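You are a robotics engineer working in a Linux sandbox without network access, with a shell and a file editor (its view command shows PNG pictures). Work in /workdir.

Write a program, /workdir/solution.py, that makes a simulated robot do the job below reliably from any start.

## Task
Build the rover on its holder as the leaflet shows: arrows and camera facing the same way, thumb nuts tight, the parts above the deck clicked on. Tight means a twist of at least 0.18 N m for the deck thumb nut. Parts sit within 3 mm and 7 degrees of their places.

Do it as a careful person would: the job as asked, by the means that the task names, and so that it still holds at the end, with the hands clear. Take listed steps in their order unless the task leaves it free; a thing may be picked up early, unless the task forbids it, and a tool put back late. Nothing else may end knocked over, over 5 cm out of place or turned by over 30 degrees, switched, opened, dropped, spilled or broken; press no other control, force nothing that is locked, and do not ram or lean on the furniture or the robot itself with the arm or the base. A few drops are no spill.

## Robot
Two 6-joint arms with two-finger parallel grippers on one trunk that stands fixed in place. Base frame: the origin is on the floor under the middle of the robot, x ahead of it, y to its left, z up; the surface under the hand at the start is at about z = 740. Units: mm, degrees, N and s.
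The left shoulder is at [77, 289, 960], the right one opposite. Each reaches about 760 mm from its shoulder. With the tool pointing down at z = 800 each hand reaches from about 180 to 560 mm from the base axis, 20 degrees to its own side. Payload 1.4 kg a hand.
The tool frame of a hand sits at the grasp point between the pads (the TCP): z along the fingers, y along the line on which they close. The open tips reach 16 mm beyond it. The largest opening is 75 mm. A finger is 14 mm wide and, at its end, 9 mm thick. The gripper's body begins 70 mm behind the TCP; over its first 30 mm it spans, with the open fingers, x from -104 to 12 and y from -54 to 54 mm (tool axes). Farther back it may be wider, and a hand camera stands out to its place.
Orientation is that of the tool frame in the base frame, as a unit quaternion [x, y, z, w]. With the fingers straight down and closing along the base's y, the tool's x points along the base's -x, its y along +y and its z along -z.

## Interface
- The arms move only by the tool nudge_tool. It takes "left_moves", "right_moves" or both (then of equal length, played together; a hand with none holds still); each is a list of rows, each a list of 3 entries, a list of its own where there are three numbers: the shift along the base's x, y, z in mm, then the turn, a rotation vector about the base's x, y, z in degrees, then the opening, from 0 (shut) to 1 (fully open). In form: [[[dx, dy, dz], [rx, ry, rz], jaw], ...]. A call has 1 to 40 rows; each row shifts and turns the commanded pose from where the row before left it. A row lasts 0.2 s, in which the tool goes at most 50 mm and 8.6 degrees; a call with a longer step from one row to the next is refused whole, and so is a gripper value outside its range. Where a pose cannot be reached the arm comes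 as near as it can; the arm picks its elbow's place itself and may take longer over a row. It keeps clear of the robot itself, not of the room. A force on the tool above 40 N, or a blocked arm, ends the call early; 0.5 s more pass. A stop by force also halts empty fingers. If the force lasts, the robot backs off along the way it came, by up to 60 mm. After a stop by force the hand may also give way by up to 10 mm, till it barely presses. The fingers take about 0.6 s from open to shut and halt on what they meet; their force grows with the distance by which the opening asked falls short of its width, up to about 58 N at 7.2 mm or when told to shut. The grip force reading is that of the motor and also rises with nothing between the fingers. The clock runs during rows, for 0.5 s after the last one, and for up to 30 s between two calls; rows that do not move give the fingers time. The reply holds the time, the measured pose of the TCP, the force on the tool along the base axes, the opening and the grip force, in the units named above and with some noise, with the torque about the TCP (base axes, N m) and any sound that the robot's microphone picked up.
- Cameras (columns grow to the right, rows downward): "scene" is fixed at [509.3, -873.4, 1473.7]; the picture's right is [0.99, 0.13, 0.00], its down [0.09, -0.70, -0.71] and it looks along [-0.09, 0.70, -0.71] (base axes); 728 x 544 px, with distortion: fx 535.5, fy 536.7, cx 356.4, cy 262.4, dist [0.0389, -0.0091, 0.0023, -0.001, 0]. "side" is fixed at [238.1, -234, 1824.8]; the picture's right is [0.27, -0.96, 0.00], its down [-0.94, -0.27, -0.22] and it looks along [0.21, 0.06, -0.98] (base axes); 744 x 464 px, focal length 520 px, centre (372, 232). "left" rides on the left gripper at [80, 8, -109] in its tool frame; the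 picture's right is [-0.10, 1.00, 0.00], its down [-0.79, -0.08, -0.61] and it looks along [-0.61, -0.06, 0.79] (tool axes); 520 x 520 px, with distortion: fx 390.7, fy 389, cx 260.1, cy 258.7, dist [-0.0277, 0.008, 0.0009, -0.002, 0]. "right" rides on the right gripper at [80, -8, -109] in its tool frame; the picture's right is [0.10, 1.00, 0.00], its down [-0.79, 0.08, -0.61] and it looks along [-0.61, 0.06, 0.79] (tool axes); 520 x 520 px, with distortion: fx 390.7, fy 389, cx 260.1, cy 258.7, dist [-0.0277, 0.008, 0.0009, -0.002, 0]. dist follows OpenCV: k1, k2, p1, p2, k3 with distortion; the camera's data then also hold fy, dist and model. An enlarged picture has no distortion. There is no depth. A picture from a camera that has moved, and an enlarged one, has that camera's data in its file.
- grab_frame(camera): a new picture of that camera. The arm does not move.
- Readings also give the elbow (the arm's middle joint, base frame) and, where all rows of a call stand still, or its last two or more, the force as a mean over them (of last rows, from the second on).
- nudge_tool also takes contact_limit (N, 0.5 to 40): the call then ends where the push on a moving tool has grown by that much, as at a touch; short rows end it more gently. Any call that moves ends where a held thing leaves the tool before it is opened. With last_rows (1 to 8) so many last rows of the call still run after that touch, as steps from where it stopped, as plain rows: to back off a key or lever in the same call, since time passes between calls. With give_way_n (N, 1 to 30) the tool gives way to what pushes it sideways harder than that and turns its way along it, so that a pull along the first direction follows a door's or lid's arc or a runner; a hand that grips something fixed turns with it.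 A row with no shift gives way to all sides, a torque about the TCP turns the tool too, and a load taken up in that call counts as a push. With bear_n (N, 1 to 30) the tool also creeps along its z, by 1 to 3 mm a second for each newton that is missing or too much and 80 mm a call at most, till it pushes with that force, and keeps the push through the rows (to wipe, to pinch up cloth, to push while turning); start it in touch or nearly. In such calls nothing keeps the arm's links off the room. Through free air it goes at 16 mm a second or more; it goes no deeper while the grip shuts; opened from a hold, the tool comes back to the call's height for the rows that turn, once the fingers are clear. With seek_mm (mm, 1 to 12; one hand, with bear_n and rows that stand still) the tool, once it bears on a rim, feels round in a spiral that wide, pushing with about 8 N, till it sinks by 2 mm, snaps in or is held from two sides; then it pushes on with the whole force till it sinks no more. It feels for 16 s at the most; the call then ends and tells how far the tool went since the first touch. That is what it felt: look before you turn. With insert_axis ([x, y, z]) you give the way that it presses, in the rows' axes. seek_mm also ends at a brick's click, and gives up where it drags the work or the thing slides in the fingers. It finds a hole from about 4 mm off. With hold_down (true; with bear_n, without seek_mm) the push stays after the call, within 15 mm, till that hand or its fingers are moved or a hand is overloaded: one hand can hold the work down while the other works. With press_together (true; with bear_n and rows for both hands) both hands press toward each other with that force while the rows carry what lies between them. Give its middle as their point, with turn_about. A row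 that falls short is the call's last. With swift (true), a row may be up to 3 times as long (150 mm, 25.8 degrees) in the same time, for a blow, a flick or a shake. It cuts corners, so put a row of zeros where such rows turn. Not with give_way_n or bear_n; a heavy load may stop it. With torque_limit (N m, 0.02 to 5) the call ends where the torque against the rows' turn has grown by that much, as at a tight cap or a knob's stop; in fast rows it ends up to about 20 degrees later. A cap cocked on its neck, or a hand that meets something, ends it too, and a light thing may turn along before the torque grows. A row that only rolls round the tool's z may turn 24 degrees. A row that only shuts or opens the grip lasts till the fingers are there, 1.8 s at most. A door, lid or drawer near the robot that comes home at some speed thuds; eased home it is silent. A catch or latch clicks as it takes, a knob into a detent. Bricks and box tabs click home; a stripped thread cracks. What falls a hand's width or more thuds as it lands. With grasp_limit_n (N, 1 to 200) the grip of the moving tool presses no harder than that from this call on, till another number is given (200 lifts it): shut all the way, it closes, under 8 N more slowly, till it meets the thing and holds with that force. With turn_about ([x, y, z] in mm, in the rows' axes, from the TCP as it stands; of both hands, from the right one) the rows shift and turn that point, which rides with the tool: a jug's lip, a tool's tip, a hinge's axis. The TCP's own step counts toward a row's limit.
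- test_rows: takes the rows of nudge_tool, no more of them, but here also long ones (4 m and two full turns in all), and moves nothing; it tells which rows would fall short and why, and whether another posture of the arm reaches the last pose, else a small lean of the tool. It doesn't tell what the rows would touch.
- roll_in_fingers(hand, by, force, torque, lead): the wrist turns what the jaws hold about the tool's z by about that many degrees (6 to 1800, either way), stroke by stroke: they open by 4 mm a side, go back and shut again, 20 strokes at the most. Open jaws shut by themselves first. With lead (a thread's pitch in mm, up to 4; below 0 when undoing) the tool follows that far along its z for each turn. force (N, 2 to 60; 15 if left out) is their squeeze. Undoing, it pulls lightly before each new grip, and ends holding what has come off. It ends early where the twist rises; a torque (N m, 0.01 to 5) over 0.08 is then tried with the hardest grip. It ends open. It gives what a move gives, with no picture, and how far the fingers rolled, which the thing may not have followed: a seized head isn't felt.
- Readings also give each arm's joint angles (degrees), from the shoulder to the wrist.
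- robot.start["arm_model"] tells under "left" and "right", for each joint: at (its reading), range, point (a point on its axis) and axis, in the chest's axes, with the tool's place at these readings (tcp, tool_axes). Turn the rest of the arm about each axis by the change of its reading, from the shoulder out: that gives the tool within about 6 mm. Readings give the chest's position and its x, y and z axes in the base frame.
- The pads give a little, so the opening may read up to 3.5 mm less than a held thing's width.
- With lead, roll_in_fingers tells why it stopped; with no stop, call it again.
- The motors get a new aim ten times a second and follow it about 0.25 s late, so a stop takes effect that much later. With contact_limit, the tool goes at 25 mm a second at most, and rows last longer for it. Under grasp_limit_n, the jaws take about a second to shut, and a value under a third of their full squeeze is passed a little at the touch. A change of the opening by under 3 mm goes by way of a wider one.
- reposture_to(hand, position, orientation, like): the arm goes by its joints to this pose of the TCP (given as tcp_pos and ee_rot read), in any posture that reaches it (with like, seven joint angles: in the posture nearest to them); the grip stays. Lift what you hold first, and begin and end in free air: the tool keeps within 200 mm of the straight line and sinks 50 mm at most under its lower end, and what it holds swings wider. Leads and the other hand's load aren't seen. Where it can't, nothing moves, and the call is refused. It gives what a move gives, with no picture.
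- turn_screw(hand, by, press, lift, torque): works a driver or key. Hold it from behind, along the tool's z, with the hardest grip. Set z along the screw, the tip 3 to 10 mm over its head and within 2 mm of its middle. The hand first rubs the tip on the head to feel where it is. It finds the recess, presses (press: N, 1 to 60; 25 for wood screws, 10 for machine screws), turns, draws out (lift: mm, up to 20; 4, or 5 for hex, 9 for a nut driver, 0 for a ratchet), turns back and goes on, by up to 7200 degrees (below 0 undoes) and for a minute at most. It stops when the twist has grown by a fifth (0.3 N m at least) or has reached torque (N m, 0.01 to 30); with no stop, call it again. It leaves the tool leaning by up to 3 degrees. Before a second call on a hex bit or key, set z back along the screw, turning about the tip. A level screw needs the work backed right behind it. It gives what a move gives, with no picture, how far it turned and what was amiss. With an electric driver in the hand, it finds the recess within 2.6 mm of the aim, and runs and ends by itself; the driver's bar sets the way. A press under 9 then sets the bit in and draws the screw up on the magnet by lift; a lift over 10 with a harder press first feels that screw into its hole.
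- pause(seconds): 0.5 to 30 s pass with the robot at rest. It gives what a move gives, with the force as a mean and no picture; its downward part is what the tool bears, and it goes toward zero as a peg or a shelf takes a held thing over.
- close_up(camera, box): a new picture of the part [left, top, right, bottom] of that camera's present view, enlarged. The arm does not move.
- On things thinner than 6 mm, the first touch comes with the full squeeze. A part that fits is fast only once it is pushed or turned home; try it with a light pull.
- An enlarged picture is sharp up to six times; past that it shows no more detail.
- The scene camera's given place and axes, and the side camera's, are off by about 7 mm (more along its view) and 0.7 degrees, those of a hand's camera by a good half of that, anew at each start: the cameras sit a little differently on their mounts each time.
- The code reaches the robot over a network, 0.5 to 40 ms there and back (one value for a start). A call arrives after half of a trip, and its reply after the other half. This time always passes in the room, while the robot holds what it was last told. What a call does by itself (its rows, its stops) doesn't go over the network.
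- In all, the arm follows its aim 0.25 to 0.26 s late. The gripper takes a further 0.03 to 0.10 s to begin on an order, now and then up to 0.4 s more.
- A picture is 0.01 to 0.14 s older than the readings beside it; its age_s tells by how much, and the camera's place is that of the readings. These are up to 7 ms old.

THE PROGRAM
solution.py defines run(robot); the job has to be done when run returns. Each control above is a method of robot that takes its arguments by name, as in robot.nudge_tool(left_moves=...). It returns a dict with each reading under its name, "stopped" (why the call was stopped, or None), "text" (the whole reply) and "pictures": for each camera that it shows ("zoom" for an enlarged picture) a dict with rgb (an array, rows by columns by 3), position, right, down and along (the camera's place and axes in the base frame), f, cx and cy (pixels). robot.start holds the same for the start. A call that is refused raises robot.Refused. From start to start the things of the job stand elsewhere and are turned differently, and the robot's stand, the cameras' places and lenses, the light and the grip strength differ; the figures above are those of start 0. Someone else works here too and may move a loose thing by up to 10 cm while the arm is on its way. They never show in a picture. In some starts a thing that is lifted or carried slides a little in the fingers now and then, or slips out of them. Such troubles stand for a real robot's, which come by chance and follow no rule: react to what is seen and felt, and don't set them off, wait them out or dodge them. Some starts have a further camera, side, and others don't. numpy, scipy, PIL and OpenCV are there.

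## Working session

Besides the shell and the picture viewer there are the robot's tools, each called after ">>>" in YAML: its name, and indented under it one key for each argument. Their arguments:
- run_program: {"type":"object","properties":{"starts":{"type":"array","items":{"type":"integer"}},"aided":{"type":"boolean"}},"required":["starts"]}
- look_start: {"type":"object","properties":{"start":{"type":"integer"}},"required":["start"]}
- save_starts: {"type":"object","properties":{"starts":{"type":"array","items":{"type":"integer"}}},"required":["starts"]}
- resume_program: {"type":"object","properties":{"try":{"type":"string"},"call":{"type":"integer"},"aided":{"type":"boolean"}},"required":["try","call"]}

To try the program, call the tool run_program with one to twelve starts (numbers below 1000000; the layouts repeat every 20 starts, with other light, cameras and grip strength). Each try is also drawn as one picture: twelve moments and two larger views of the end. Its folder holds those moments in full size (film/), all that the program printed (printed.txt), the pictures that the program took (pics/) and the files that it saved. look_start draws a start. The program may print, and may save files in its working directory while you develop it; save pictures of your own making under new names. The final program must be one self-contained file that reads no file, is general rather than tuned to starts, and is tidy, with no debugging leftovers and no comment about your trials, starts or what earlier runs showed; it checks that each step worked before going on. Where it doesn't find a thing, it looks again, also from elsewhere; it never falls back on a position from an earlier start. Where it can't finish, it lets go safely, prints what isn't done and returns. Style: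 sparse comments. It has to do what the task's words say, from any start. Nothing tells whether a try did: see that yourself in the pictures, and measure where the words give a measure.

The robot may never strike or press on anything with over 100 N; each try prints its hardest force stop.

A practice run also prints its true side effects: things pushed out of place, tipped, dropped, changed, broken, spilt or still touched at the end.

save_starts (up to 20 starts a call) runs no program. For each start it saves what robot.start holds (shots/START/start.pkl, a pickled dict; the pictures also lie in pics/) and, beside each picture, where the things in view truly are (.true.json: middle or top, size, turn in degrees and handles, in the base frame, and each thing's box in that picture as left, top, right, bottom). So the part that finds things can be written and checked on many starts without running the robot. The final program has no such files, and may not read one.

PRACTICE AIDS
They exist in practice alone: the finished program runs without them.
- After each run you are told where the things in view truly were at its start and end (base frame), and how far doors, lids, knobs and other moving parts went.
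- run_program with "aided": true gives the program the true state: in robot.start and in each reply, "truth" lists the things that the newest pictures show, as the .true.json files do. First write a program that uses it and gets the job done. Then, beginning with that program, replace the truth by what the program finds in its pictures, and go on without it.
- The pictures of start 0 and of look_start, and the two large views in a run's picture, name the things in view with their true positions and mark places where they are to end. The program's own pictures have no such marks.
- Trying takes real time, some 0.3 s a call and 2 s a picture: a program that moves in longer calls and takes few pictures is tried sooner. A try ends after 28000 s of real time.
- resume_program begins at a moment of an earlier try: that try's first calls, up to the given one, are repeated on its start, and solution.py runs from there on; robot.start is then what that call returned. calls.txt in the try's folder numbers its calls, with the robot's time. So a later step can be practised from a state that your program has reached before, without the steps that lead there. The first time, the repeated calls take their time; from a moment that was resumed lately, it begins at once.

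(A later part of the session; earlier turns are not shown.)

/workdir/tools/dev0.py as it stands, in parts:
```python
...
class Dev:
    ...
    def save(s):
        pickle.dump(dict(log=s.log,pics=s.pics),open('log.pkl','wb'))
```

>>> run_program:
  starts: [390,450,470,395,396,398,399,400,401,402,403,404]

```text
start 390: the program ran to its end; ended at 1816 s after 846 calls; force stops 0; side effects: none; picture: runs/057_start390/film.png
truly, at the start (base frame, mm): wheel drive middle [594.0, 375.0, 762.0], turned 14.0 degrees; wheel drive middle [516.0, 73.0, 762.0], turned 57.0 degrees; wheel drive middle [529.0, 222.0, 762.0], turned 13.0 degrees; battery pack middle [338.0, 34.0, 752.0], turned 90.0 degrees; deck spacer middle [327.0, -196.0, 760.0], turned 89.0 degrees; deck spacer middle [404.0, 239.0, 760.0], turned 121.0 degrees; deck spacer middle [443.0, 77.0, 760.0], turned 107.0 degrees; rover deck middle [477.0, -408.0, 754.0], turned 85.0 degrees; deck thumb nut middle [462.0, 283.0, 747.0], turned -24.0 degrees; deck thumb nut middle [570.0, 294.0, 747.0], turned -8.0 degrees; deck thumb nut middle [778.0, 145.0, 747.0], turned 16.0 degrees; driver board middle [619.0, -216.0, 749.0], turned -161.0 degrees; camera mast middle [753.0, -495.0, 787.0], turned 145.0 degrees; mast camera middle [489.0, -620.0, 763.0], turned 41.0 degrees; stop button middle [660.0, -398.0, 755.0], turned 32.0 degrees; rover chassis middle [450.0, -130.0, 793.0], turned -90.0 degrees
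truly, at the end (base frame, mm): wheel drive middle [541.0, -122.0, 782.0], turned 0.0 degrees; wheel drive middle [404.0, -58.0, 782.0], turned 120.0 degrees; wheel drive middle [417.0, -208.0, 782.0], turned -120.0 degrees; battery pack middle [450.0, -129.0, 782.0], turned 90.0 degrees; deck spacer middle [366.0, -129.0, 790.0], turned 13.0 degrees; deck spacer middle [498.0, -55.0, 790.0], turned 117.0 degrees; deck spacer middle [496.0, -205.0, 790.0], turned -128.0 degrees; rover deck middle [450.0, -130.0, 823.0], turned -90.0 degrees; deck thumb nut middle [367.0, -129.0, 822.0], turned -59.0 degrees; deck thumb nut middle [497.0, -205.0, 822.0], turned -152.0 degrees; deck thumb nut middle [498.0, -55.0, 822.0], turned 76.0 degrees; driver board middle [506.0, -130.0, 828.0], turned -91.0 degrees; camera mast middle [450.0, -130.0, 863.0], turned 180.0 degrees; mast camera middle [449.0, -130.0, 923.0], turned -90.0 degrees; stop button middle [431.0, -179.0, 831.0], turned -179.0 degrees; rover chassis middle [450.0, -130.0, 793.0], turned -90.0 degrees
The rover is built.

start 450: the program ran to its end; ended at 1941 s after 938 calls; force stops 0; side effects: none; picture: runs/057_start450/film.png
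truly, at the start (base frame, mm): wheel drive middle [593.0, 375.0, 762.0], turned 14.0 degrees; wheel drive middle [516.0, 73.0, 762.0], turned 57.0 degrees; wheel drive middle [529.0, 222.0, 762.0], turned 13.0 degrees; battery pack middle [338.0, 35.0, 752.0], turned 90.0 degrees; deck spacer middle [327.0, -196.0, 760.0], turned 89.0 degrees; deck spacer middle [404.0, 239.0, 760.0], turned 121.0 degrees; deck spacer middle [443.0, 77.0, 760.0], turned 107.0 degrees; rover deck middle [477.0, -408.0, 754.0], turned 85.0 degrees; deck thumb nut middle [462.0, 284.0, 747.0], turned -24.0 degrees; deck thumb nut middle [570.0, 294.0, 747.0], turned -8.0 degrees; deck thumb nut middle [778.0, 145.0, 747.0], turned 16.0 degrees; driver board middle [619.0, -215.0, 749.0], turned -161.0 degrees; camera mast middle [753.0, -494.0, 787.0], turned 145.0 degrees; mast camera middle [490.0, -620.0, 763.0], turned 41.0 degrees; stop button middle [660.0, -398.0, 755.0], turned 32.0 degrees; rover chassis middle [450.0, -130.0, 793.0], turned -90.0 degrees
truly, at the end (base frame, mm): wheel drive middle [541.0, -121.0, 782.0], turned 0.0 degrees; wheel drive middle [404.0, -58.0, 782.0], turned 120.0 degrees; wheel drive middle [417.0, -208.0, 782.0], turned -120.0 degrees; battery pack middle [451.0, -129.0, 782.0], turned 90.0 degrees; deck spacer middle [367.0, -129.0, 790.0], turned 96.0 degrees; deck spacer middle [499.0, -54.0, 790.0], turned -35.0 degrees; deck spacer middle [497.0, -205.0, 790.0], turned 41.0 degrees; rover deck middle [451.0, -129.0, 823.0], turned -90.0 degrees; deck thumb nut middle [367.0, -129.0, 822.0], turned -56.0 degrees; deck thumb nut middle [497.0, -205.0, 822.0], turned -166.0 degrees; deck thumb nut middle [498.0, -54.0, 822.0], turned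 61.0 degrees; driver board middle [507.0, -129.0, 828.0], turned -90.0 degrees; camera mast middle [451.0, -129.0, 863.0], turned 179.0 degrees; mast camera middle [450.0, -129.0, 923.0], turned -91.0 degrees; stop button middle [432.0, -179.0, 831.0], turned -176.0 degrees; rover chassis middle [450.0, -129.0, 793.0], turned -90.0 degrees
The rover is built.

start 470: the program ran to its end; ended at 1777 s after 844 calls; force stops 0; side effects: none; picture: runs/057_start470/film.png
truly, at the start (base frame, mm): wheel drive middle [593.0, 375.0, 762.0], turned 14.0 degrees; wheel drive middle [516.0, 73.0, 762.0], turned 57.0 degrees; wheel drive middle [529.0, 222.0, 762.0], turned 13.0 degrees; battery pack middle [338.0, 35.0, 752.0], turned 90.0 degrees; deck spacer middle [327.0, -196.0, 760.0], turned 89.0 degrees; deck spacer middle [404.0, 239.0, 760.0], turned 121.0 degrees; deck spacer middle [443.0, 77.0, 760.0], turned 107.0 degrees; rover deck middle [477.0, -408.0, 754.0], turned 85.0 degrees; deck thumb nut middle [462.0, 284.0, 747.0], turned -24.0 degrees; deck thumb nut middle [570.0, 294.0, 747.0], turned -8.0 degrees; deck thumb nut middle [778.0, 145.0, 747.0], turned 16.0 degrees; driver board middle [619.0, -215.0, 749.0], turned -161.0 degrees; camera mast middle [753.0, -494.0, 787.0], turned 145.0 degrees; mast camera middle [490.0, -620.0, 763.0], turned 41.0 degrees; stop button middle [660.0, -398.0, 755.0], turned 32.0 degrees; servo driver box middle [444.0, 790.0, 748.0], turned -15.0 degrees
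truly, at the end (base frame, mm): wheel drive middle [541.0, -122.0, 782.0], turned 0.0 degrees; wheel drive middle [404.0, -58.0, 782.0], turned 120.0 degrees; wheel drive middle [417.0, -208.0, 782.0], turned -120.0 degrees; battery pack middle [450.0, -129.0, 782.0], turned 90.0 degrees; deck spacer middle [367.0, -129.0, 790.0], turned 102.0 degrees; deck spacer middle [498.0, -55.0, 790.0], turned 124.0 degrees; deck spacer middle [497.0, -206.0, 790.0], turned 83.0 degrees; rover deck middle [450.0, -130.0, 823.0], turned -91.0 degrees; deck thumb nut middle [367.0, -129.0, 822.0], turned -56.0 degrees; deck thumb nut middle [497.0, -205.0, 822.0], turned -143.0 degrees; deck thumb nut middle [498.0, -54.0, 822.0], turned 76.0 degrees; driver board middle [506.0, -131.0, 828.0], turned -91.0 degrees; camera mast middle [450.0, -130.0, 863.0], turned 179.0 degrees; mast camera middle [449.0, -130.0, 923.0], turned -90.0 degrees; stop button middle [431.0, -180.0, 831.0], turned -92.0 degrees; rover chassis middle [450.0, -130.0, 793.0], turned -90.0 degrees
The rover is built.

start 395: the program ran to its end; ended at 1516 s after 704 calls; force stops 0; side effects: none; picture: runs/057_start395/film.png
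truly, at the start (base frame, mm): wheel drive middle [334.0, 297.0, 762.0], turned 51.0 degrees; wheel drive middle [537.0, 263.0, 762.0], turned 115.0 degrees; wheel drive middle [514.0, 39.0, 771.0], turned -141.0 degrees; battery pack middle [352.0, 171.0, 752.0], turned 24.0 degrees; deck spacer middle [607.0, -5.0, 760.0], turned -118.0 degrees; deck spacer middle [685.0, 114.0, 760.0], turned -150.0 degrees; deck spacer middle [320.0, -15.0, 760.0], turned 33.0 degrees; rover deck middle [427.0, -457.0, 754.0], turned 108.0 degrees; deck thumb nut middle [270.0, 82.0, 747.0], turned 83.0 degrees; deck thumb nut middle [371.0, 26.0, 747.0], turned 165.0 degrees; deck thumb nut middle [640.0, 64.0, 747.0], turned -147.0 degrees; driver board middle [576.0, -181.0, 749.0], turned 136.0 degrees; camera mast middle [551.0, -261.0, 787.0], turned -29.0 degrees; mast camera middle [413.0, -657.0, 763.0], turned 90.0 degrees; stop button middle [606.0, -460.0, 755.0], turned -28.0 degrees; wheel rest middle [547.0, 77.0, 750.0], turned -93.0 degrees
truly, at the end (base frame, mm): wheel drive middle [367.0, -259.0, 782.0], turned -120.0 degrees; wheel drive middle [491.0, -172.0, 782.0], turned 0.0 degrees; wheel drive middle [353.0, -109.0, 782.0], turned 120.0 degrees; battery pack middle [400.0, -180.0, 782.0], turned 90.0 degrees; deck spacer middle [447.0, -255.0, 790.0], turned -12.0 degrees; deck spacer middle [447.0, -105.0, 790.0], turned 17.0 degrees; deck spacer middle [317.0, -180.0, 790.0], turned -52.0 degrees; rover deck middle [400.0, -180.0, 823.0], turned -90.0 degrees; deck thumb nut middle [448.0, -255.0, 822.0], turned 161.0 degrees; deck thumb nut middle [317.0, -180.0, 822.0], turned 179.0 degrees; deck thumb nut middle [448.0, -105.0, 822.0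], turned -146.0 degrees; driver board middle [456.0, -180.0, 828.0], turned -90.0 degrees; camera mast middle [400.0, -180.0, 863.0], turned 180.0 degrees; mast camera middle [400.0, -180.0, 923.0], turned -89.0 degrees; stop button middle [382.0, -230.0, 831.0], turned -176.0 degrees; rover chassis middle [400.0, -180.0, 793.0], turned -90.0 degrees
The rover is built.

start 396: the program ran to its end; ended at 2020 s after 993 calls; force stops 0; side effects: none; picture: runs/057_start396/film.png
truly, at the start (base frame, mm): wheel drive middle [446.0, 255.0, 762.0], turned -102.0 degrees; wheel drive middle [622.0, -93.0, 762.0], turned 29.0 degrees; wheel drive middle [617.0, 49.0, 772.0], turned -177.0 degrees; battery pack middle [515.0, 45.0, 752.0], turned -103.0 degrees; deck spacer middle [645.0, 263.0, 760.0], turned -152.0 degrees; deck spacer middle [367.0, 165.0, 760.0], turned -85.0 degrees; deck spacer middle [381.0, 55.0, 760.0], turned 94.0 degrees; rover deck middle [427.0, -411.0, 754.0], turned -102.0 degrees; deck thumb nut middle [589.0, 334.0, 747.0], turned -135.0 degrees; deck thumb nut middle [453.0, 83.0, 747.0], turned -83.0 degrees; deck thumb nut middle [435.0, 170.0, 747.0], turned -118.0 degrees; driver board middle [622.0, -230.0, 749.0], turned -137.0 degrees; camera mast middle [714.0, -395.0, 787.0], turned 17.0 degrees; mast camera middle [468.0, -672.0, 763.0], turned -73.0 degrees; stop button middle [654.0, -473.0, 755.0], turned -55.0 degrees; rover chassis middle [450.0, -130.0, 793.0], turned -90.0 degrees
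truly, at the end (base frame, mm): wheel drive middle [404.0, -58.0, 782.0], turned 120.0 degrees; wheel drive middle [540.0, -122.0, 782.0], turned 0.0 degrees; wheel drive middle [417.0, -208.0, 782.0], turned -120.0 degrees; battery pack middle [450.0, -129.0, 782.0], turned -90.0 degrees; deck spacer middle [498.0, -54.0, 790.0], turned -158.0 degrees; deck spacer middle [497.0, -205.0, 790.0], turned 82.0 degrees; deck spacer middle [367.0, -129.0, 790.0], turned -132.0 degrees; rover deck middle [450.0, -129.0, 823.0], turned -90.0 degrees; deck thumb nut middle [498.0, -55.0, 822.0], turned -11.0 degrees; deck thumb nut middle [367.0, -129.0, 822.0], turned -141.0 degrees; deck thumb nut middle [497.0, -205.0, 822.0], turned -176.0 degrees; driver board middle [506.0, -130.0, 828.0], turned -91.0 degrees; camera mast middle [450.0, -129.0, 863.0], turned -1.0 degrees; mast camera middle [450.0, -129.0, 923.0], turned -90.0 degrees; stop button middle [432.0, -179.0, 831.0], turned -177.0 degrees; rover chassis middle [450.0, -130.0, 793.0], turned -90.0 degrees
The rover is built.

start 398: the program ran to its end; ended at 1628 s after 749 calls; force stops 0; side effects: none; picture: runs/057_start398/film.png
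truly, at the start (base frame, mm): wheel drive middle [533.0, 293.0, 762.0], turned 21.0 degrees; wheel drive middle [562.0, 49.0, 772.0], turned 177.0 degrees; wheel drive middle [570.0, -261.0, 762.0], turned 89.0 degrees; battery pack middle [371.0, 29.0, 752.0], turned 65.0 degrees; deck spacer middle [465.0, 45.0, 760.0], turned -40.0 degrees; deck spacer middle [454.0, 92.0, 760.0], turned -28.0 degrees; deck spacer middle [723.0, 107.0, 760.0], turned 67.0 degrees; rover deck middle [364.0, -514.0, 754.0], turned 91.0 degrees; deck thumb nut middle [370.0, 198.0, 747.0], turned 118.0 degrees; deck thumb nut middle [308.0, 150.0, 747.0], turned 64.0 degrees; deck thumb nut middle [357.0, -61.0, 747.0], turned 135.0 degrees; driver board middle [310.0, -220.0, 749.0], turned -77.0 degrees; camera mast middle [555.0, -178.0, 787.0], turned -19.0 degrees; mast camera middle [620.0, -356.0, 763.0], turned -32.0 degrees; stop button middle [593.0, -528.0, 755.0], turned 161.0 degrees; rover chassis middle [400.0, -180.0, 793.0], turned -90.0 degrees
truly, at the end (base frame, mm): wheel drive middle [491.0, -172.0, 782.0], turned 0.0 degrees; wheel drive middle [353.0, -109.0, 782.0], turned 120.0 degrees; wheel drive middle [367.0, -259.0, 782.0], turned -120.0 degrees; battery pack middle [400.0, -180.0, 782.0], turned -90.0 degrees; deck spacer middle [317.0, -180.0, 790.0], turned 153.0 degrees; deck spacer middle [447.0, -255.0, 790.0], turned -81.0 degrees; deck spacer middle [447.0, -104.0, 790.0], turned -155.0 degrees; rover deck middle [399.0, -179.0, 823.0], turned -90.0 degrees; deck thumb nut middle [448.0, -105.0, 822.0], turned 89.0 degrees; deck thumb nut middle [447.0, -255.0, 822.0], turned -160.0 degrees; deck thumb nut middle [317.0, -180.0, 822.0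], turned -117.0 degrees; driver board middle [455.0, -180.0, 828.0], turned -90.0 degrees; camera mast middle [399.0, -179.0, 863.0], turned 0.0 degrees; mast camera middle [399.0, -179.0, 923.0], turned -90.0 degrees; stop button middle [381.0, -229.0, 831.0], turned -87.0 degrees; rover chassis middle [400.0, -180.0, 793.0], turned -90.0 degrees
The rover is built.

start 399: the program ran to its end; ended at 1747 s after 823 calls; force stops 0; side effects: none; picture: runs/057_start399/film.png
truly, at the start (base frame, mm): wheel drive middle [382.0, 304.0, 762.0], turned -100.0 degrees; wheel drive middle [623.0, 272.0, 772.0], turned -32.0 degrees; wheel drive middle [511.0, 152.0, 762.0], turned 34.0 degrees; battery pack middle [631.0, -175.0, 752.0], turned 71.0 degrees; deck spacer middle [302.0, -92.0, 760.0], turned 86.0 degrees; deck spacer middle [333.0, 41.0, 760.0], turned -123.0 degrees; deck spacer middle [413.0, 193.0, 760.0], turned 105.0 degrees; rover deck middle [514.0, -433.0, 754.0], turned -90.0 degrees; deck thumb nut middle [492.0, 271.0, 747.0], turned 62.0 degrees; deck thumb nut middle [511.0, 53.0, 747.0], turned 86.0 degrees; deck thumb nut middle [401.0, 125.0, 747.0], turned 118.0 degrees; driver board middle [606.0, -16.0, 749.0], turned -167.0 degrees; camera mast middle [660.0, -373.0, 787.0], turned 170.0 degrees; mast camera middle [658.0, -307.0, 763.0], turned 129.0 degrees; stop button middle [729.0, -395.0, 755.0], turned 46.0 degrees; rover chassis middle [450.0, -130.0, 793.0], turned -90.0 degrees
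truly, at the end (base frame, mm): wheel drive middle [404.0, -58.0, 782.0], turned 120.0 degrees; wheel drive middle [418.0, -209.0, 782.0], turned -120.0 degrees; wheel drive middle [541.0, -121.0, 782.0], turned 0.0 degrees; battery pack middle [451.0, -129.0, 782.0], turned 90.0 degrees; deck spacer middle [498.0, -206.0, 790.0], turned -49.0 degrees; deck spacer middle [367.0, -129.0, 790.0], turned 169.0 degrees; deck spacer middle [498.0, -55.0, 790.0], turned -120.0 degrees; rover deck middle [450.0, -130.0, 823.0], turned -90.0 degrees; deck thumb nut middle [497.0, -205.0, 822.0], turned -10.0 degrees; deck thumb nut middle [498.0, -54.0, 822.0], turned 31.0 degrees; deck thumb nut middle [367.0, -130.0, 822.0], turned -71.0 degrees; driver board middle [506.0, -130.0, 828.0], turned 90.0 degrees; camera mast middle [450.0, -130.0, 863.0], turned -91.0 degrees; mast camera middle [449.0, -130.0, 923.0], turned -90.0 degrees; stop button middle [431.0, -180.0, 831.0], turned -88.0 degrees; rover chassis middle [450.0, -130.0, 793.0], turned -90.0 degrees
The rover is built.

start 400: the program ran to its end; ended at 1812 s after 859 calls; force stops 0; side effects: none; picture: runs/057_start400/film.png
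truly, at the start (base frame, mm): wheel drive middle [602.0, -36.0, 762.0], turned 57.0 degrees; wheel drive middle [769.0, 126.0, 762.0], turned 153.0 degrees; wheel drive middle [491.0, 265.0, 762.0], turned -90.0 degrees; battery pack middle [438.0, 43.0, 752.0], turned 3.0 degrees; deck spacer middle [351.0, 229.0, 760.0], turned -176.0 degrees; deck spacer middle [403.0, 236.0, 760.0], turned -6.0 degrees; deck spacer middle [315.0, -41.0, 760.0], turned -93.0 degrees; rover deck middle [420.0, -382.0, 754.0], turned -90.0 degrees; deck thumb nut middle [424.0, 120.0, 747.0], turned -153.0 degrees; deck thumb nut middle [628.0, 153.0, 747.0], turned -157.0 degrees; deck thumb nut middle [356.0, 163.0, 747.0], turned 174.0 degrees; driver board middle [381.0, -216.0, 749.0], turned -120.0 degrees; camera mast middle [581.0, -304.0, 787.0], turned 101.0 degrees; mast camera middle [601.0, -439.0, 763.0], turned 86.0 degrees; stop button middle [536.0, -548.0, 755.0], turned -112.0 degrees; rover chassis middle [450.0, -130.0, 793.0], turned -90.0 degrees
truly, at the end (base frame, mm): wheel drive middle [541.0, -122.0, 782.0], turned 0.0 degrees; wheel drive middle [417.0, -208.0, 782.0], turned -120.0 degrees; wheel drive middle [404.0, -58.0, 782.0], turned 120.0 degrees; battery pack middle [450.0, -129.0, 782.0], turned 90.0 degrees; deck spacer middle [498.0, -54.0, 790.0], turned -164.0 degrees; deck spacer middle [497.0, -205.0, 790.0], turned -25.0 degrees; deck spacer middle [367.0, -129.0, 790.0], turned -167.0 degrees; rover deck middle [449.0, -130.0, 823.0], turned -91.0 degrees; deck thumb nut middle [497.0, -205.0, 822.0], turned -119.0 degrees; deck thumb nut middle [498.0, -55.0, 822.0], turned -178.0 degrees; deck thumb nut middle [367.0, -129.0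, 822.0], turned -25.0 degrees; driver board middle [505.0, -131.0, 828.0], turned 90.0 degrees; camera mast middle [449.0, -130.0, 863.0], turned -90.0 degrees; mast camera middle [449.0, -130.0, 923.0], turned -90.0 degrees; stop button middle [431.0, -180.0, 831.0], turned -176.0 degrees; rover chassis middle [450.0, -130.0, 793.0], turned -90.0 degrees
The rover is built.

start 401: the program ran to its end; ended at 1647 s after 778 calls; force stops 0; side effects: none; picture: runs/057_start401/film.png
truly, at the start (base frame, mm): wheel drive middle [471.0, 313.0, 762.0], turned 142.0 degrees; wheel drive middle [505.0, 175.0, 762.0], turned -18.0 degrees; wheel drive middle [625.0, 325.0, 762.0], turned 27.0 degrees; battery pack middle [402.0, 150.0, 752.0], turned -96.0 degrees; deck spacer middle [381.0, 301.0, 760.0], turned 57.0 degrees; deck spacer middle [321.0, -143.0, 760.0], turned 103.0 degrees; deck spacer middle [456.0, 93.0, 760.0], turned -100.0 degrees; rover deck middle [425.0, -425.0, 754.0], turned -84.0 degrees; deck thumb nut middle [512.0, 20.0, 747.0], turned -69.0 degrees; deck thumb nut middle [339.0, 24.0, 747.0], turned -2.0 degrees; deck thumb nut middle [697.0, -167.0, 747.0], turned -17.0 degrees; driver board middle [614.0, -277.0, 749.0], turned 63.0 degrees; camera mast middle [605.0, -375.0, 787.0], turned -7.0 degrees; mast camera middle [726.0, -422.0, 763.0], turned -168.0 degrees; stop button middle [532.0, -590.0, 755.0], turned 27.0 degrees; rover chassis middle [450.0, -130.0, 793.0], turned -90.0 degrees
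truly, at the end (base frame, mm): wheel drive middle [404.0, -58.0, 782.0], turned 120.0 degrees; wheel drive middle [417.0, -208.0, 782.0], turned -121.0 degrees; wheel drive middle [540.0, -122.0, 782.0], turned 0.0 degrees; battery pack middle [450.0, -129.0, 782.0], turned -90.0 degrees; deck spacer middle [498.0, -55.0, 790.0], turned -166.0 degrees; deck spacer middle [366.0, -129.0, 790.0], turned -84.0 degrees; deck spacer middle [497.0, -205.0, 790.0], turned -88.0 degrees; rover deck middle [449.0, -130.0, 823.0], turned -90.0 degrees; deck thumb nut middle [497.0, -205.0, 822.0], turned -175.0 degrees; deck thumb nut middle [367.0, -129.0, 822.0], turned 73.0 degrees; deck thumb nut middle [498.0, -54.0, 822.0], turned -24.0 degrees; driver board middle [505.0, -130.0, 828.0], turned 90.0 degrees; camera mast middle [449.0, -130.0, 863.0], turned 90.0 degrees; mast camera middle [449.0, -130.0, 923.0], turned -90.0 degrees; stop button middle [431.0, -179.0, 831.0], turned 4.0 degrees; rover chassis middle [450.0, -130.0, 793.0], turned -90.0 degrees
The rover is built.

start 402: the program ran to its end; ended at 1801 s after 851 calls; force stops 0; side effects: none; picture: runs/057_start402/film.png
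truly, at the start (base frame, mm): wheel drive middle [512.0, 142.0, 762.0], turned 122.0 degrees; wheel drive middle [671.0, 218.0, 762.0], turned 17.0 degrees; wheel drive middle [528.0, 253.0, 762.0], turned 96.0 degrees; battery pack middle [415.0, 70.0, 752.0], turned -79.0 degrees; deck spacer middle [413.0, 224.0, 760.0], turned 170.0 degrees; deck spacer middle [515.0, 325.0, 760.0], turned 53.0 degrees; deck spacer middle [429.0, 315.0, 760.0], turned -57.0 degrees; rover deck middle [434.0, -439.0, 754.0], turned -21.0 degrees; deck thumb nut middle [360.0, -21.0, 747.0], turned -150.0 degrees; deck thumb nut middle [349.0, 44.0, 747.0], turned 104.0 degrees; deck thumb nut middle [510.0, 18.0, 747.0], turned 11.0 degrees; driver board middle [600.0, -33.0, 749.0], turned -153.0 degrees; camera mast middle [727.0, -414.0, 787.0], turned -103.0 degrees; mast camera middle [658.0, -315.0, 763.0], turned 120.0 degrees; stop button middle [648.0, -426.0, 755.0], turned -54.0 degrees; rover chassis middle [450.0, -130.0, 793.0], turned -90.0 degrees
truly, at the end (base frame, mm): wheel drive middle [417.0, -208.0, 782.0], turned -121.0 degrees; wheel drive middle [541.0, -121.0, 782.0], turned 0.0 degrees; wheel drive middle [404.0, -58.0, 782.0], turned 120.0 degrees; battery pack middle [450.0, -129.0, 782.0], turned -90.0 degrees; deck spacer middle [497.0, -205.0, 790.0], turned 139.0 degrees; deck spacer middle [498.0, -55.0, 790.0], turned -76.0 degrees; deck spacer middle [367.0, -129.0, 790.0], turned -11.0 degrees; rover deck middle [450.0, -129.0, 823.0], turned -90.0 degrees; deck thumb nut middle [497.0, -205.0, 822.0], turned -42.0 degrees; deck thumb nut middle [367.0, -129.0, 822.0], turned -156.0 degrees; deck thumb nut middle [498.0, -54.0,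 822.0], turned -8.0 degrees; driver board middle [506.0, -130.0, 828.0], turned 90.0 degrees; camera mast middle [450.0, -129.0, 863.0], turned 89.0 degrees; mast camera middle [450.0, -129.0, 923.0], turned -90.0 degrees; stop button middle [432.0, -179.0, 831.0], turned -177.0 degrees; rover chassis middle [450.0, -129.0, 793.0], turned -90.0 degrees
The rover is built.

start 403: the program ran to its end; ended at 1660 s after 757 calls; force stops 0; side effects: none; picture: runs/057_start403/film.png
truly, at the start (base frame, mm): wheel drive middle [545.0, 186.0, 766.0], turned 142.0 degrees; wheel drive middle [478.0, 14.0, 762.0], turned -6.0 degrees; wheel drive middle [589.0, -274.0, 762.0], turned 166.0 degrees; battery pack middle [311.0, -84.0, 752.0], turned -180.0 degrees; deck spacer middle [275.0, -10.0, 760.0], turned 62.0 degrees; deck spacer middle [690.0, 64.0, 760.0], turned 51.0 degrees; deck spacer middle [356.0, 36.0, 760.0], turned 67.0 degrees; rover deck middle [386.0, -483.0, 754.0], turned -87.0 degrees; deck thumb nut middle [346.0, 127.0, 747.0], turned -115.0 degrees; deck thumb nut middle [277.0, 151.0, 747.0], turned 131.0 degrees; deck thumb nut middle [522.0, 266.0, 747.0], turned 4.0 degrees; driver board middle [567.0, -363.0, 749.0], turned -127.0 degrees; camera mast middle [541.0, -556.0, 787.0], turned 178.0 degrees; mast camera middle [486.0, -717.0, 763.0], turned 138.0 degrees; stop button middle [735.0, -569.0, 755.0], turned -7.0 degrees; rover chassis middle [400.0, -230.0, 793.0], turned -90.0 degrees
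truly, at the end (base frame, mm): wheel drive middle [367.0, -309.0, 782.0], turned -120.0 degrees; wheel drive middle [491.0, -222.0, 782.0], turned 0.0 degrees; wheel drive middle [354.0, -159.0, 782.0], turned 119.0 degrees; battery pack middle [400.0, -229.0, 782.0], turned 89.0 degrees; deck spacer middle [448.0, -305.0, 790.0], turned -18.0 degrees; deck spacer middle [448.0, -155.0, 790.0], turned 157.0 degrees; deck spacer middle [317.0, -229.0, 790.0], turned -24.0 degrees; rover deck middle [401.0, -230.0, 823.0], turned -90.0 degrees; deck thumb nut middle [447.0, -305.0, 822.0], turned 110.0 degrees; deck thumb nut middle [317.0, -229.0, 822.0], turned -93.0 degrees; deck thumb nut middle [448.0, -155.0, 822.0], turned -83.0 degrees; driver board middle [457.0, -231.0, 828.0], turned 90.0 degrees; camera mast middle [401.0, -230.0, 863.0], turned 179.0 degrees; mast camera middle [400.0, -230.0, 923.0], turned -90.0 degrees; stop button middle [382.0, -280.0, 831.0], turned 3.0 degrees; rover chassis middle [400.0, -230.0, 793.0], turned -90.0 degrees
The rover is built.

start 404: the program ran to its end; ended at 1988 s after 979 calls; force stops 0; side effects: none; picture: runs/057_start404/film.png
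truly, at the start (base frame, mm): wheel drive middle [538.0, 274.0, 762.0], turned -37.0 degrees; wheel drive middle [532.0, -119.0, 762.0], turned -58.0 degrees; wheel drive middle [714.0, 57.0, 772.0], turned 137.0 degrees; battery pack middle [668.0, 164.0, 752.0], turned -123.0 degrees; deck spacer middle [704.0, 219.0, 760.0], turned 9.0 degrees; deck spacer middle [594.0, 85.0, 760.0], turned -161.0 degrees; deck spacer middle [440.0, 199.0, 760.0], turned 72.0 degrees; rover deck middle [258.0, -173.0, 754.0], turned -135.0 degrees; deck thumb nut middle [630.0, 214.0, 747.0], turned -68.0 degrees; deck thumb nut middle [365.0, 147.0, 747.0], turned 98.0 degrees; deck thumb nut middle [702.0, 300.0, 747.0], turned 41.0 degrees; driver board middle [215.0, -429.0, 749.0], turned -104.0 degrees; camera mast middle [426.0, -447.0, 787.0], turned -69.0 degrees; mast camera middle [337.0, -385.0, 763.0], turned -55.0 degrees; stop button middle [436.0, -225.0, 755.0], turned -57.0 degrees; rover chassis middle [438.0, 14.0, 793.0], turned -135.0 degrees
truly, at the end (base frame, mm): wheel drive middle [456.0, 98.0, 782.0], turned 75.0 degrees; wheel drive middle [359.0, -18.0, 782.0], turned -165.0 degrees; wheel drive middle [508.0, -44.0, 782.0], turned -45.0 degrees; battery pack middle [439.0, 15.0, 782.0], turned -135.0 degrees; deck spacer middle [525.0, 34.0, 790.0], turned 18.0 degrees; deck spacer middle [418.0, -72.0, 790.0], turned -63.0 degrees; deck spacer middle [381.0, 74.0, 790.0], turned -62.0 degrees; rover deck middle [438.0, 15.0, 823.0], turned -135.0 degrees; deck thumb nut middle [418.0, -72.0, 822.0], turned -85.0 degrees; deck thumb nut middle [380.0, 73.0, 822.0], turned 58.0 degrees; deck thumb nut middle [526.0, 33.0, 822.0], turned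 42.0 degrees; driver board middle [477.0, -25.0, 828.0], turned -135.0 degrees; camera mast middle [438.0, 15.0, 863.0], turned -45.0 degrees; mast camera middle [438.0, 15.0, 923.0], turned -135.0 degrees; stop button middle [390.0, -8.0, 831.0], turned 49.0 degrees
The rover is built.
```

```bash
cd /workdir; ls runs/057_start390 runs/057_start390/film; cat runs/057_start3*/printed.txt runs/057_start4*/printed.txt; head -5 runs/057_start390/calls.txt
python3 - <<'E'
from PIL import Image, ImageDraw
import glob
ims=[]
for s in [390,450,470,395,396,398,399,400,401,402,403,404]:
    f=sorted(glob.glob(f'runs/057_start{s}/film/*.png'))[-1]
    im=Image.open(f).convert('RGB'); ImageDraw.Draw(im).text((5,5),str(s),fill=(255,0,0)); ims.append(im)
print(ims[0].size)
w,h=ims[0].size
k=500/w
W,H=int(w*k),int(h*k)
M=Image.new('RGB',(4*W,3*H))
for i,im in enumerate(ims): M.paste(im.resize((W,H)),(i%4*W,i//4*H))
M.save('/tmp/ends057.png')
E
```

```text
runs/057_start390:
calls.txt
film
film.png
pics
printed.txt
solution.py

runs/057_start390/film:
00_0s.png
01_49s.png
02_98s.png
03_181s.png
04_288s.png
05_397s.png
06_616s.png
07_820s.png
08_1016s.png
09_1269s.png
10_1481s.png
11_1816s.png
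The rover is built.
The rover is built.
The rover is built.
The rover is built.
The rover is built.
The rover is built.
The rover is built.
The rover is built.
The rover is built.
The rover is built.
The rover is built.
The rover is built.
1 1.3 s reposture_to
2 3.2 s nudge_tool
3 4.0 s reposture_to
4 7.7 s nudge_tool
5 10.5 s nudge_tool
(640, 400)
```

View /workdir/runs/057_start400/film.png

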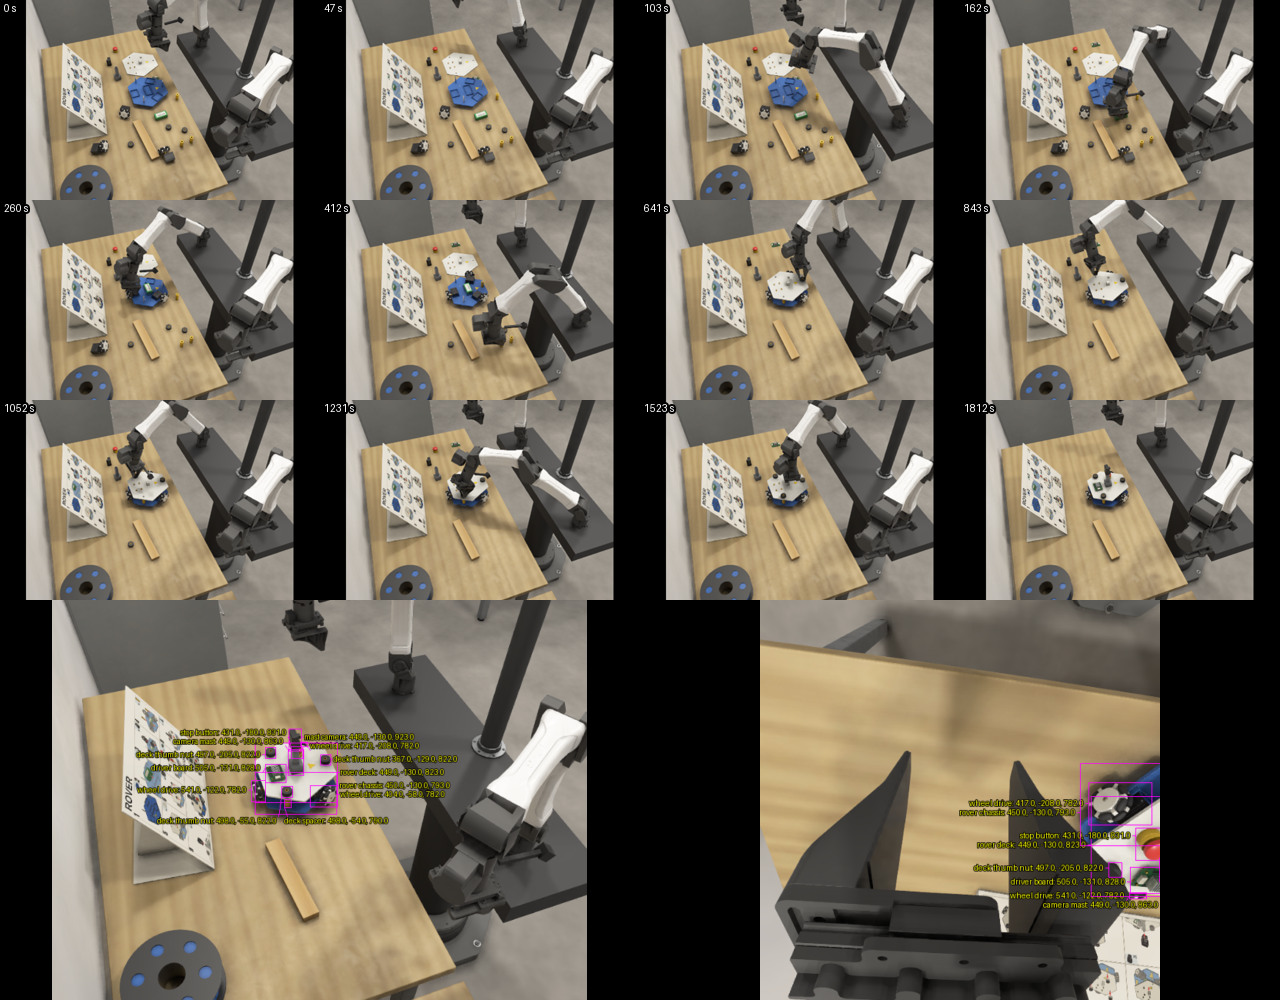

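View /tmp/ends057.png

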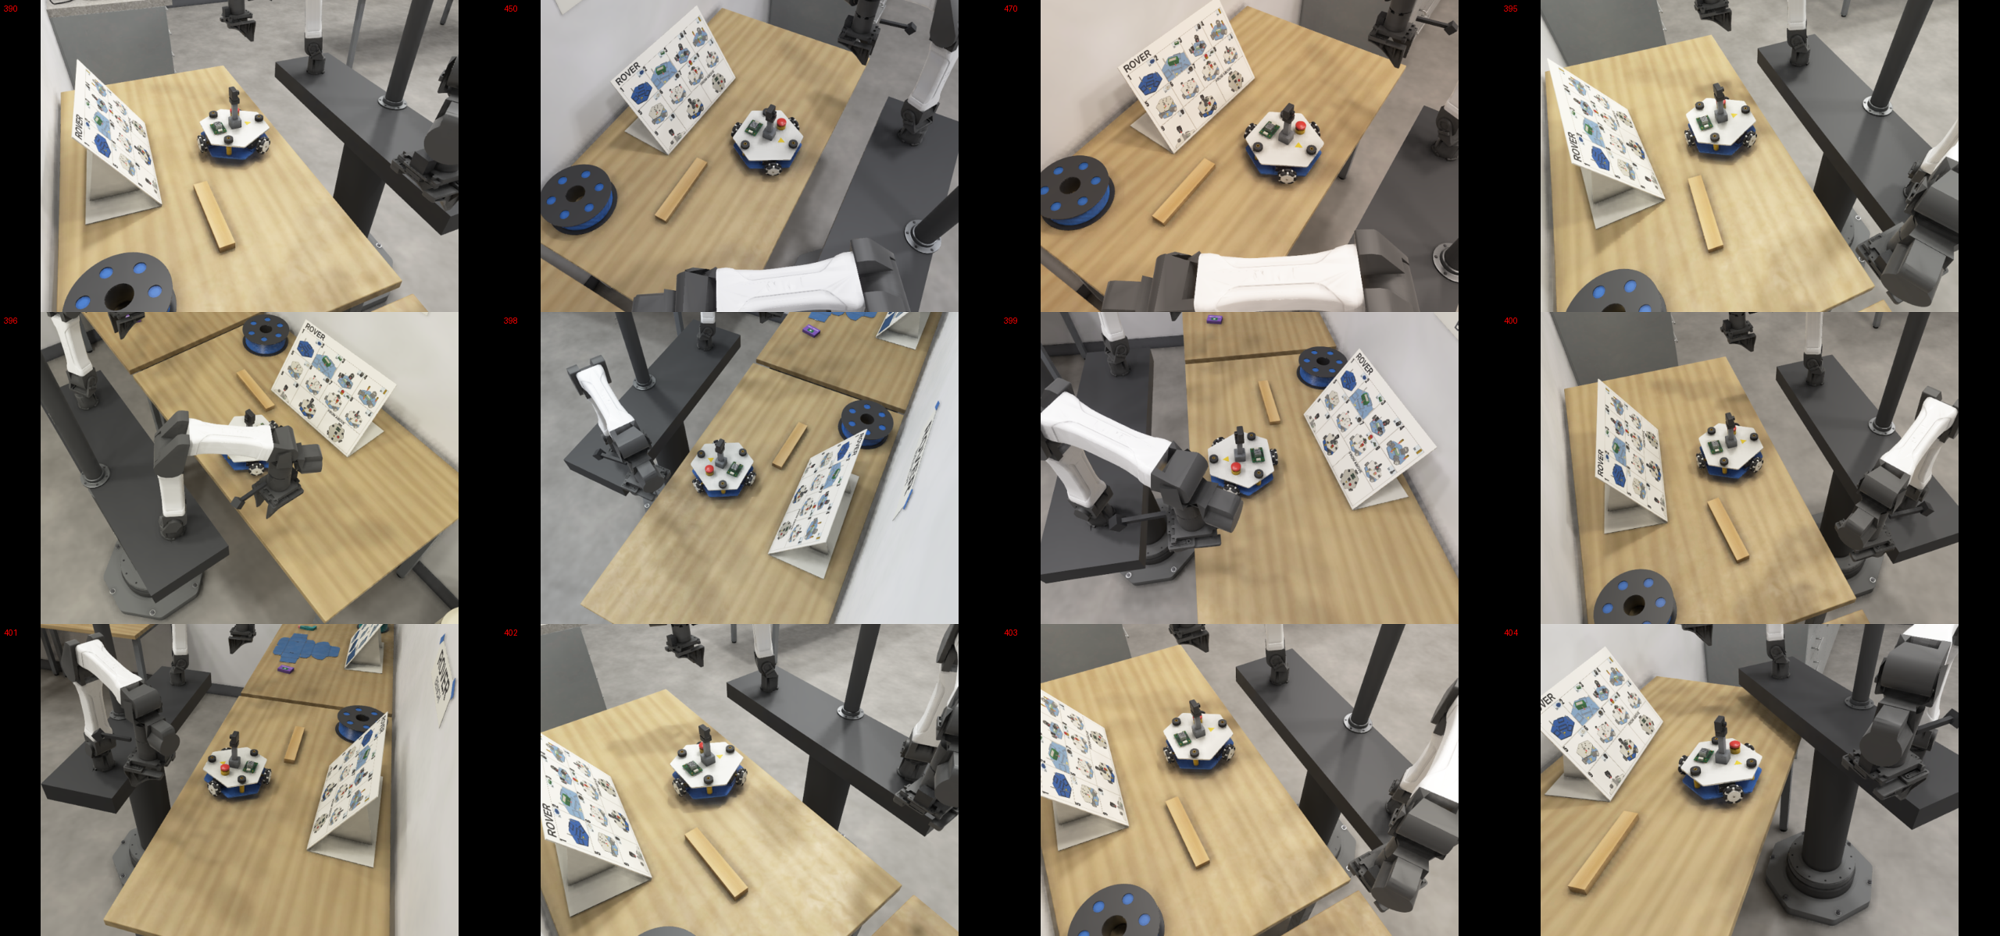

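```bash
cd /workdir; cmp solution.py tools/tidy_057.py && cmp solution.py runs/057_start404/solution.py && echo same; grep -nE "open\(|pickle|imwrite|\.save\(|truth|np\.load|import " solution.py; grep -n "print(" solution.py; grep -nE "[Ss]tart [0-9]|trial|earlier run|layout|debug" solution.py; sed -n 1,18p solution.py; grep -n "torque" solution.py; cut -d' ' -f4- runs/057_start*/calls.txt | sort | uniq -c; sed -n 2640,2704p solution.py
```

```text
same
2:import copy
3:import functools
4:import itertools
5:import re
7:import cv2
8:import numpy as np
9:from scipy.ndimage import distance_transform_edt
10:from scipy.optimize import least_squares
11:from scipy.spatial import ConvexHull, cKDTree
12:from scipy.spatial.transform import Rotation
2692:        print(f'Interrupted: {problem}')
2704:    print(f'Not fitted: {job.left_to_do()}.' if job.left_to_do() else 'The rover is built.')
"""Builds the rover: finds the parts by fitting their shapes to camera pictures, then fits them in the leaflet's order."""
import copy
import functools
import itertools
import re

import cv2
import numpy as np
from scipy.ndimage import distance_transform_edt
from scipy.optimize import least_squares
from scipy.spatial import ConvexHull, cKDTree
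from scipy.spatial.transform import Rotation

TABLE = 740.0
UP = np.array([0.0, 0.0, 1.0])
DEG = np.pi / 180


859:def joint_torques(side, q, force, point):
915:        self.force, self.torque = np.array([reply[self.name + '_contact_force'], reply[self.name + '_wrist_torque']])
931:        torque = joint_torques(self.side, q, weight * UP, T[..., :3, 3] + T[..., :3, :3] @ point)
932:        return torque / STIFFNESS - 0.02 * own_weight(self.side, q)
1010:        """Run through joint angles, one for each row; extra are torques to be added."""
1062:        return q + self.sag(q) + friction(self.side, q) * ways + joint_torques(self.side, q, force, point) / STIFFNESS
1072:        return self.follow(q, 1, joint_torques(self.side, q, force * (grip * along - UP)[:, None], point))
1076:        push = joint_torques(self.side, self.q, -force * UP, self.tool[:3, 3]) / STIFFNESS
2472:        arm.follow(stroke, 2, joint_torques(arm.side, stroke, -3.5 * UP, goal[:3, 3]), torque_limit=0.2)
2489:            while len(self.ahead(arc)) > 2 and not arm.go(self.ahead(arc), speed, torque_limit=limit):
2499:            if arm.torque[2] > TIGHT:
2501:            if count > 2 and arm.torque[2] < 0.12:
   1880 close_up
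   7679 nudge_tool
    562 reposture_to
            for key, thing in list(unseen.items()) if T is not None else ():
                seat, others = T @ inv(plate.T) @ thing.T, world.bodies(thing.middle, 130, [thing])
                fit = refine(view, thing.shape, seat, information(seat, 1.5, 1.5), blockers=others)
                if fit.found > 0.45 and fit.match > 0.55 and fit.seen > 0.4 and close(seat, fit.T, 3.5, 6):
                    del unseen[key]
            if not unseen:
                break
        for key in unseen:
            self.lose(self.fitted.pop(key))
        return not unseen

    def carry_out(self, step):
        while self.open_seats(step):
            self.tries += 1
            if self.tries > 24 + 3 * len(self.fitted):
                raise Unfinished(f'the {step.kind.name} could not be fitted')
            try:
                self.advance(step)
            except Lost as lost:
                self.recover(lost.thing)

    def build(self):
        for step in STEPS[1:]:
            self.make_room(step)
        for steps in (STEPS[:3], STEPS[3:]):
            for _ in range(3):
                for step in steps:
                    self.carry_out(step)
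                if self.inspect(self.plate):
                    break
            else:
                raise Unfinished('not all parts were seen in their seats')

    def clear_hands(self):
        """Leave what is held where it is fast, or else on the table, and draw the arm back."""
        if self.held and norm((self.held.T - self.move.goal)[:3, 3]) < 25 and self.bears_pull():
            self.let_go()
        elif self.held:
            self.put_down(planned=False)
        if self.active:
            self.travel(self.active, PARK)

    def left_to_do(self):
        counts = {step.kind.name: sum((step.kind, k) not in self.fitted for k in range(len(step.seats))) for step in STEPS}
        return ', '.join(f'{count} x {name}' for name, count in counts.items() if count)


def attempt(action):
    """Tells whether the action ran to its end."""
    try:
        action()
    except Exception as problem:
        print(f'Interrupted: {problem}')
        return False
    return True


def run(robot):
    job = Job(robot)
    if attempt(job.survey):
        for _ in range(3):
            if attempt(job.build) or not attempt(job.clear_hands) or not attempt(job.check_rover):
                break
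    attempt(job.clear_hands)
    print(f'Not fitted: {job.left_to_do()}.' if job.left_to_do() else 'The rover is built.')
```

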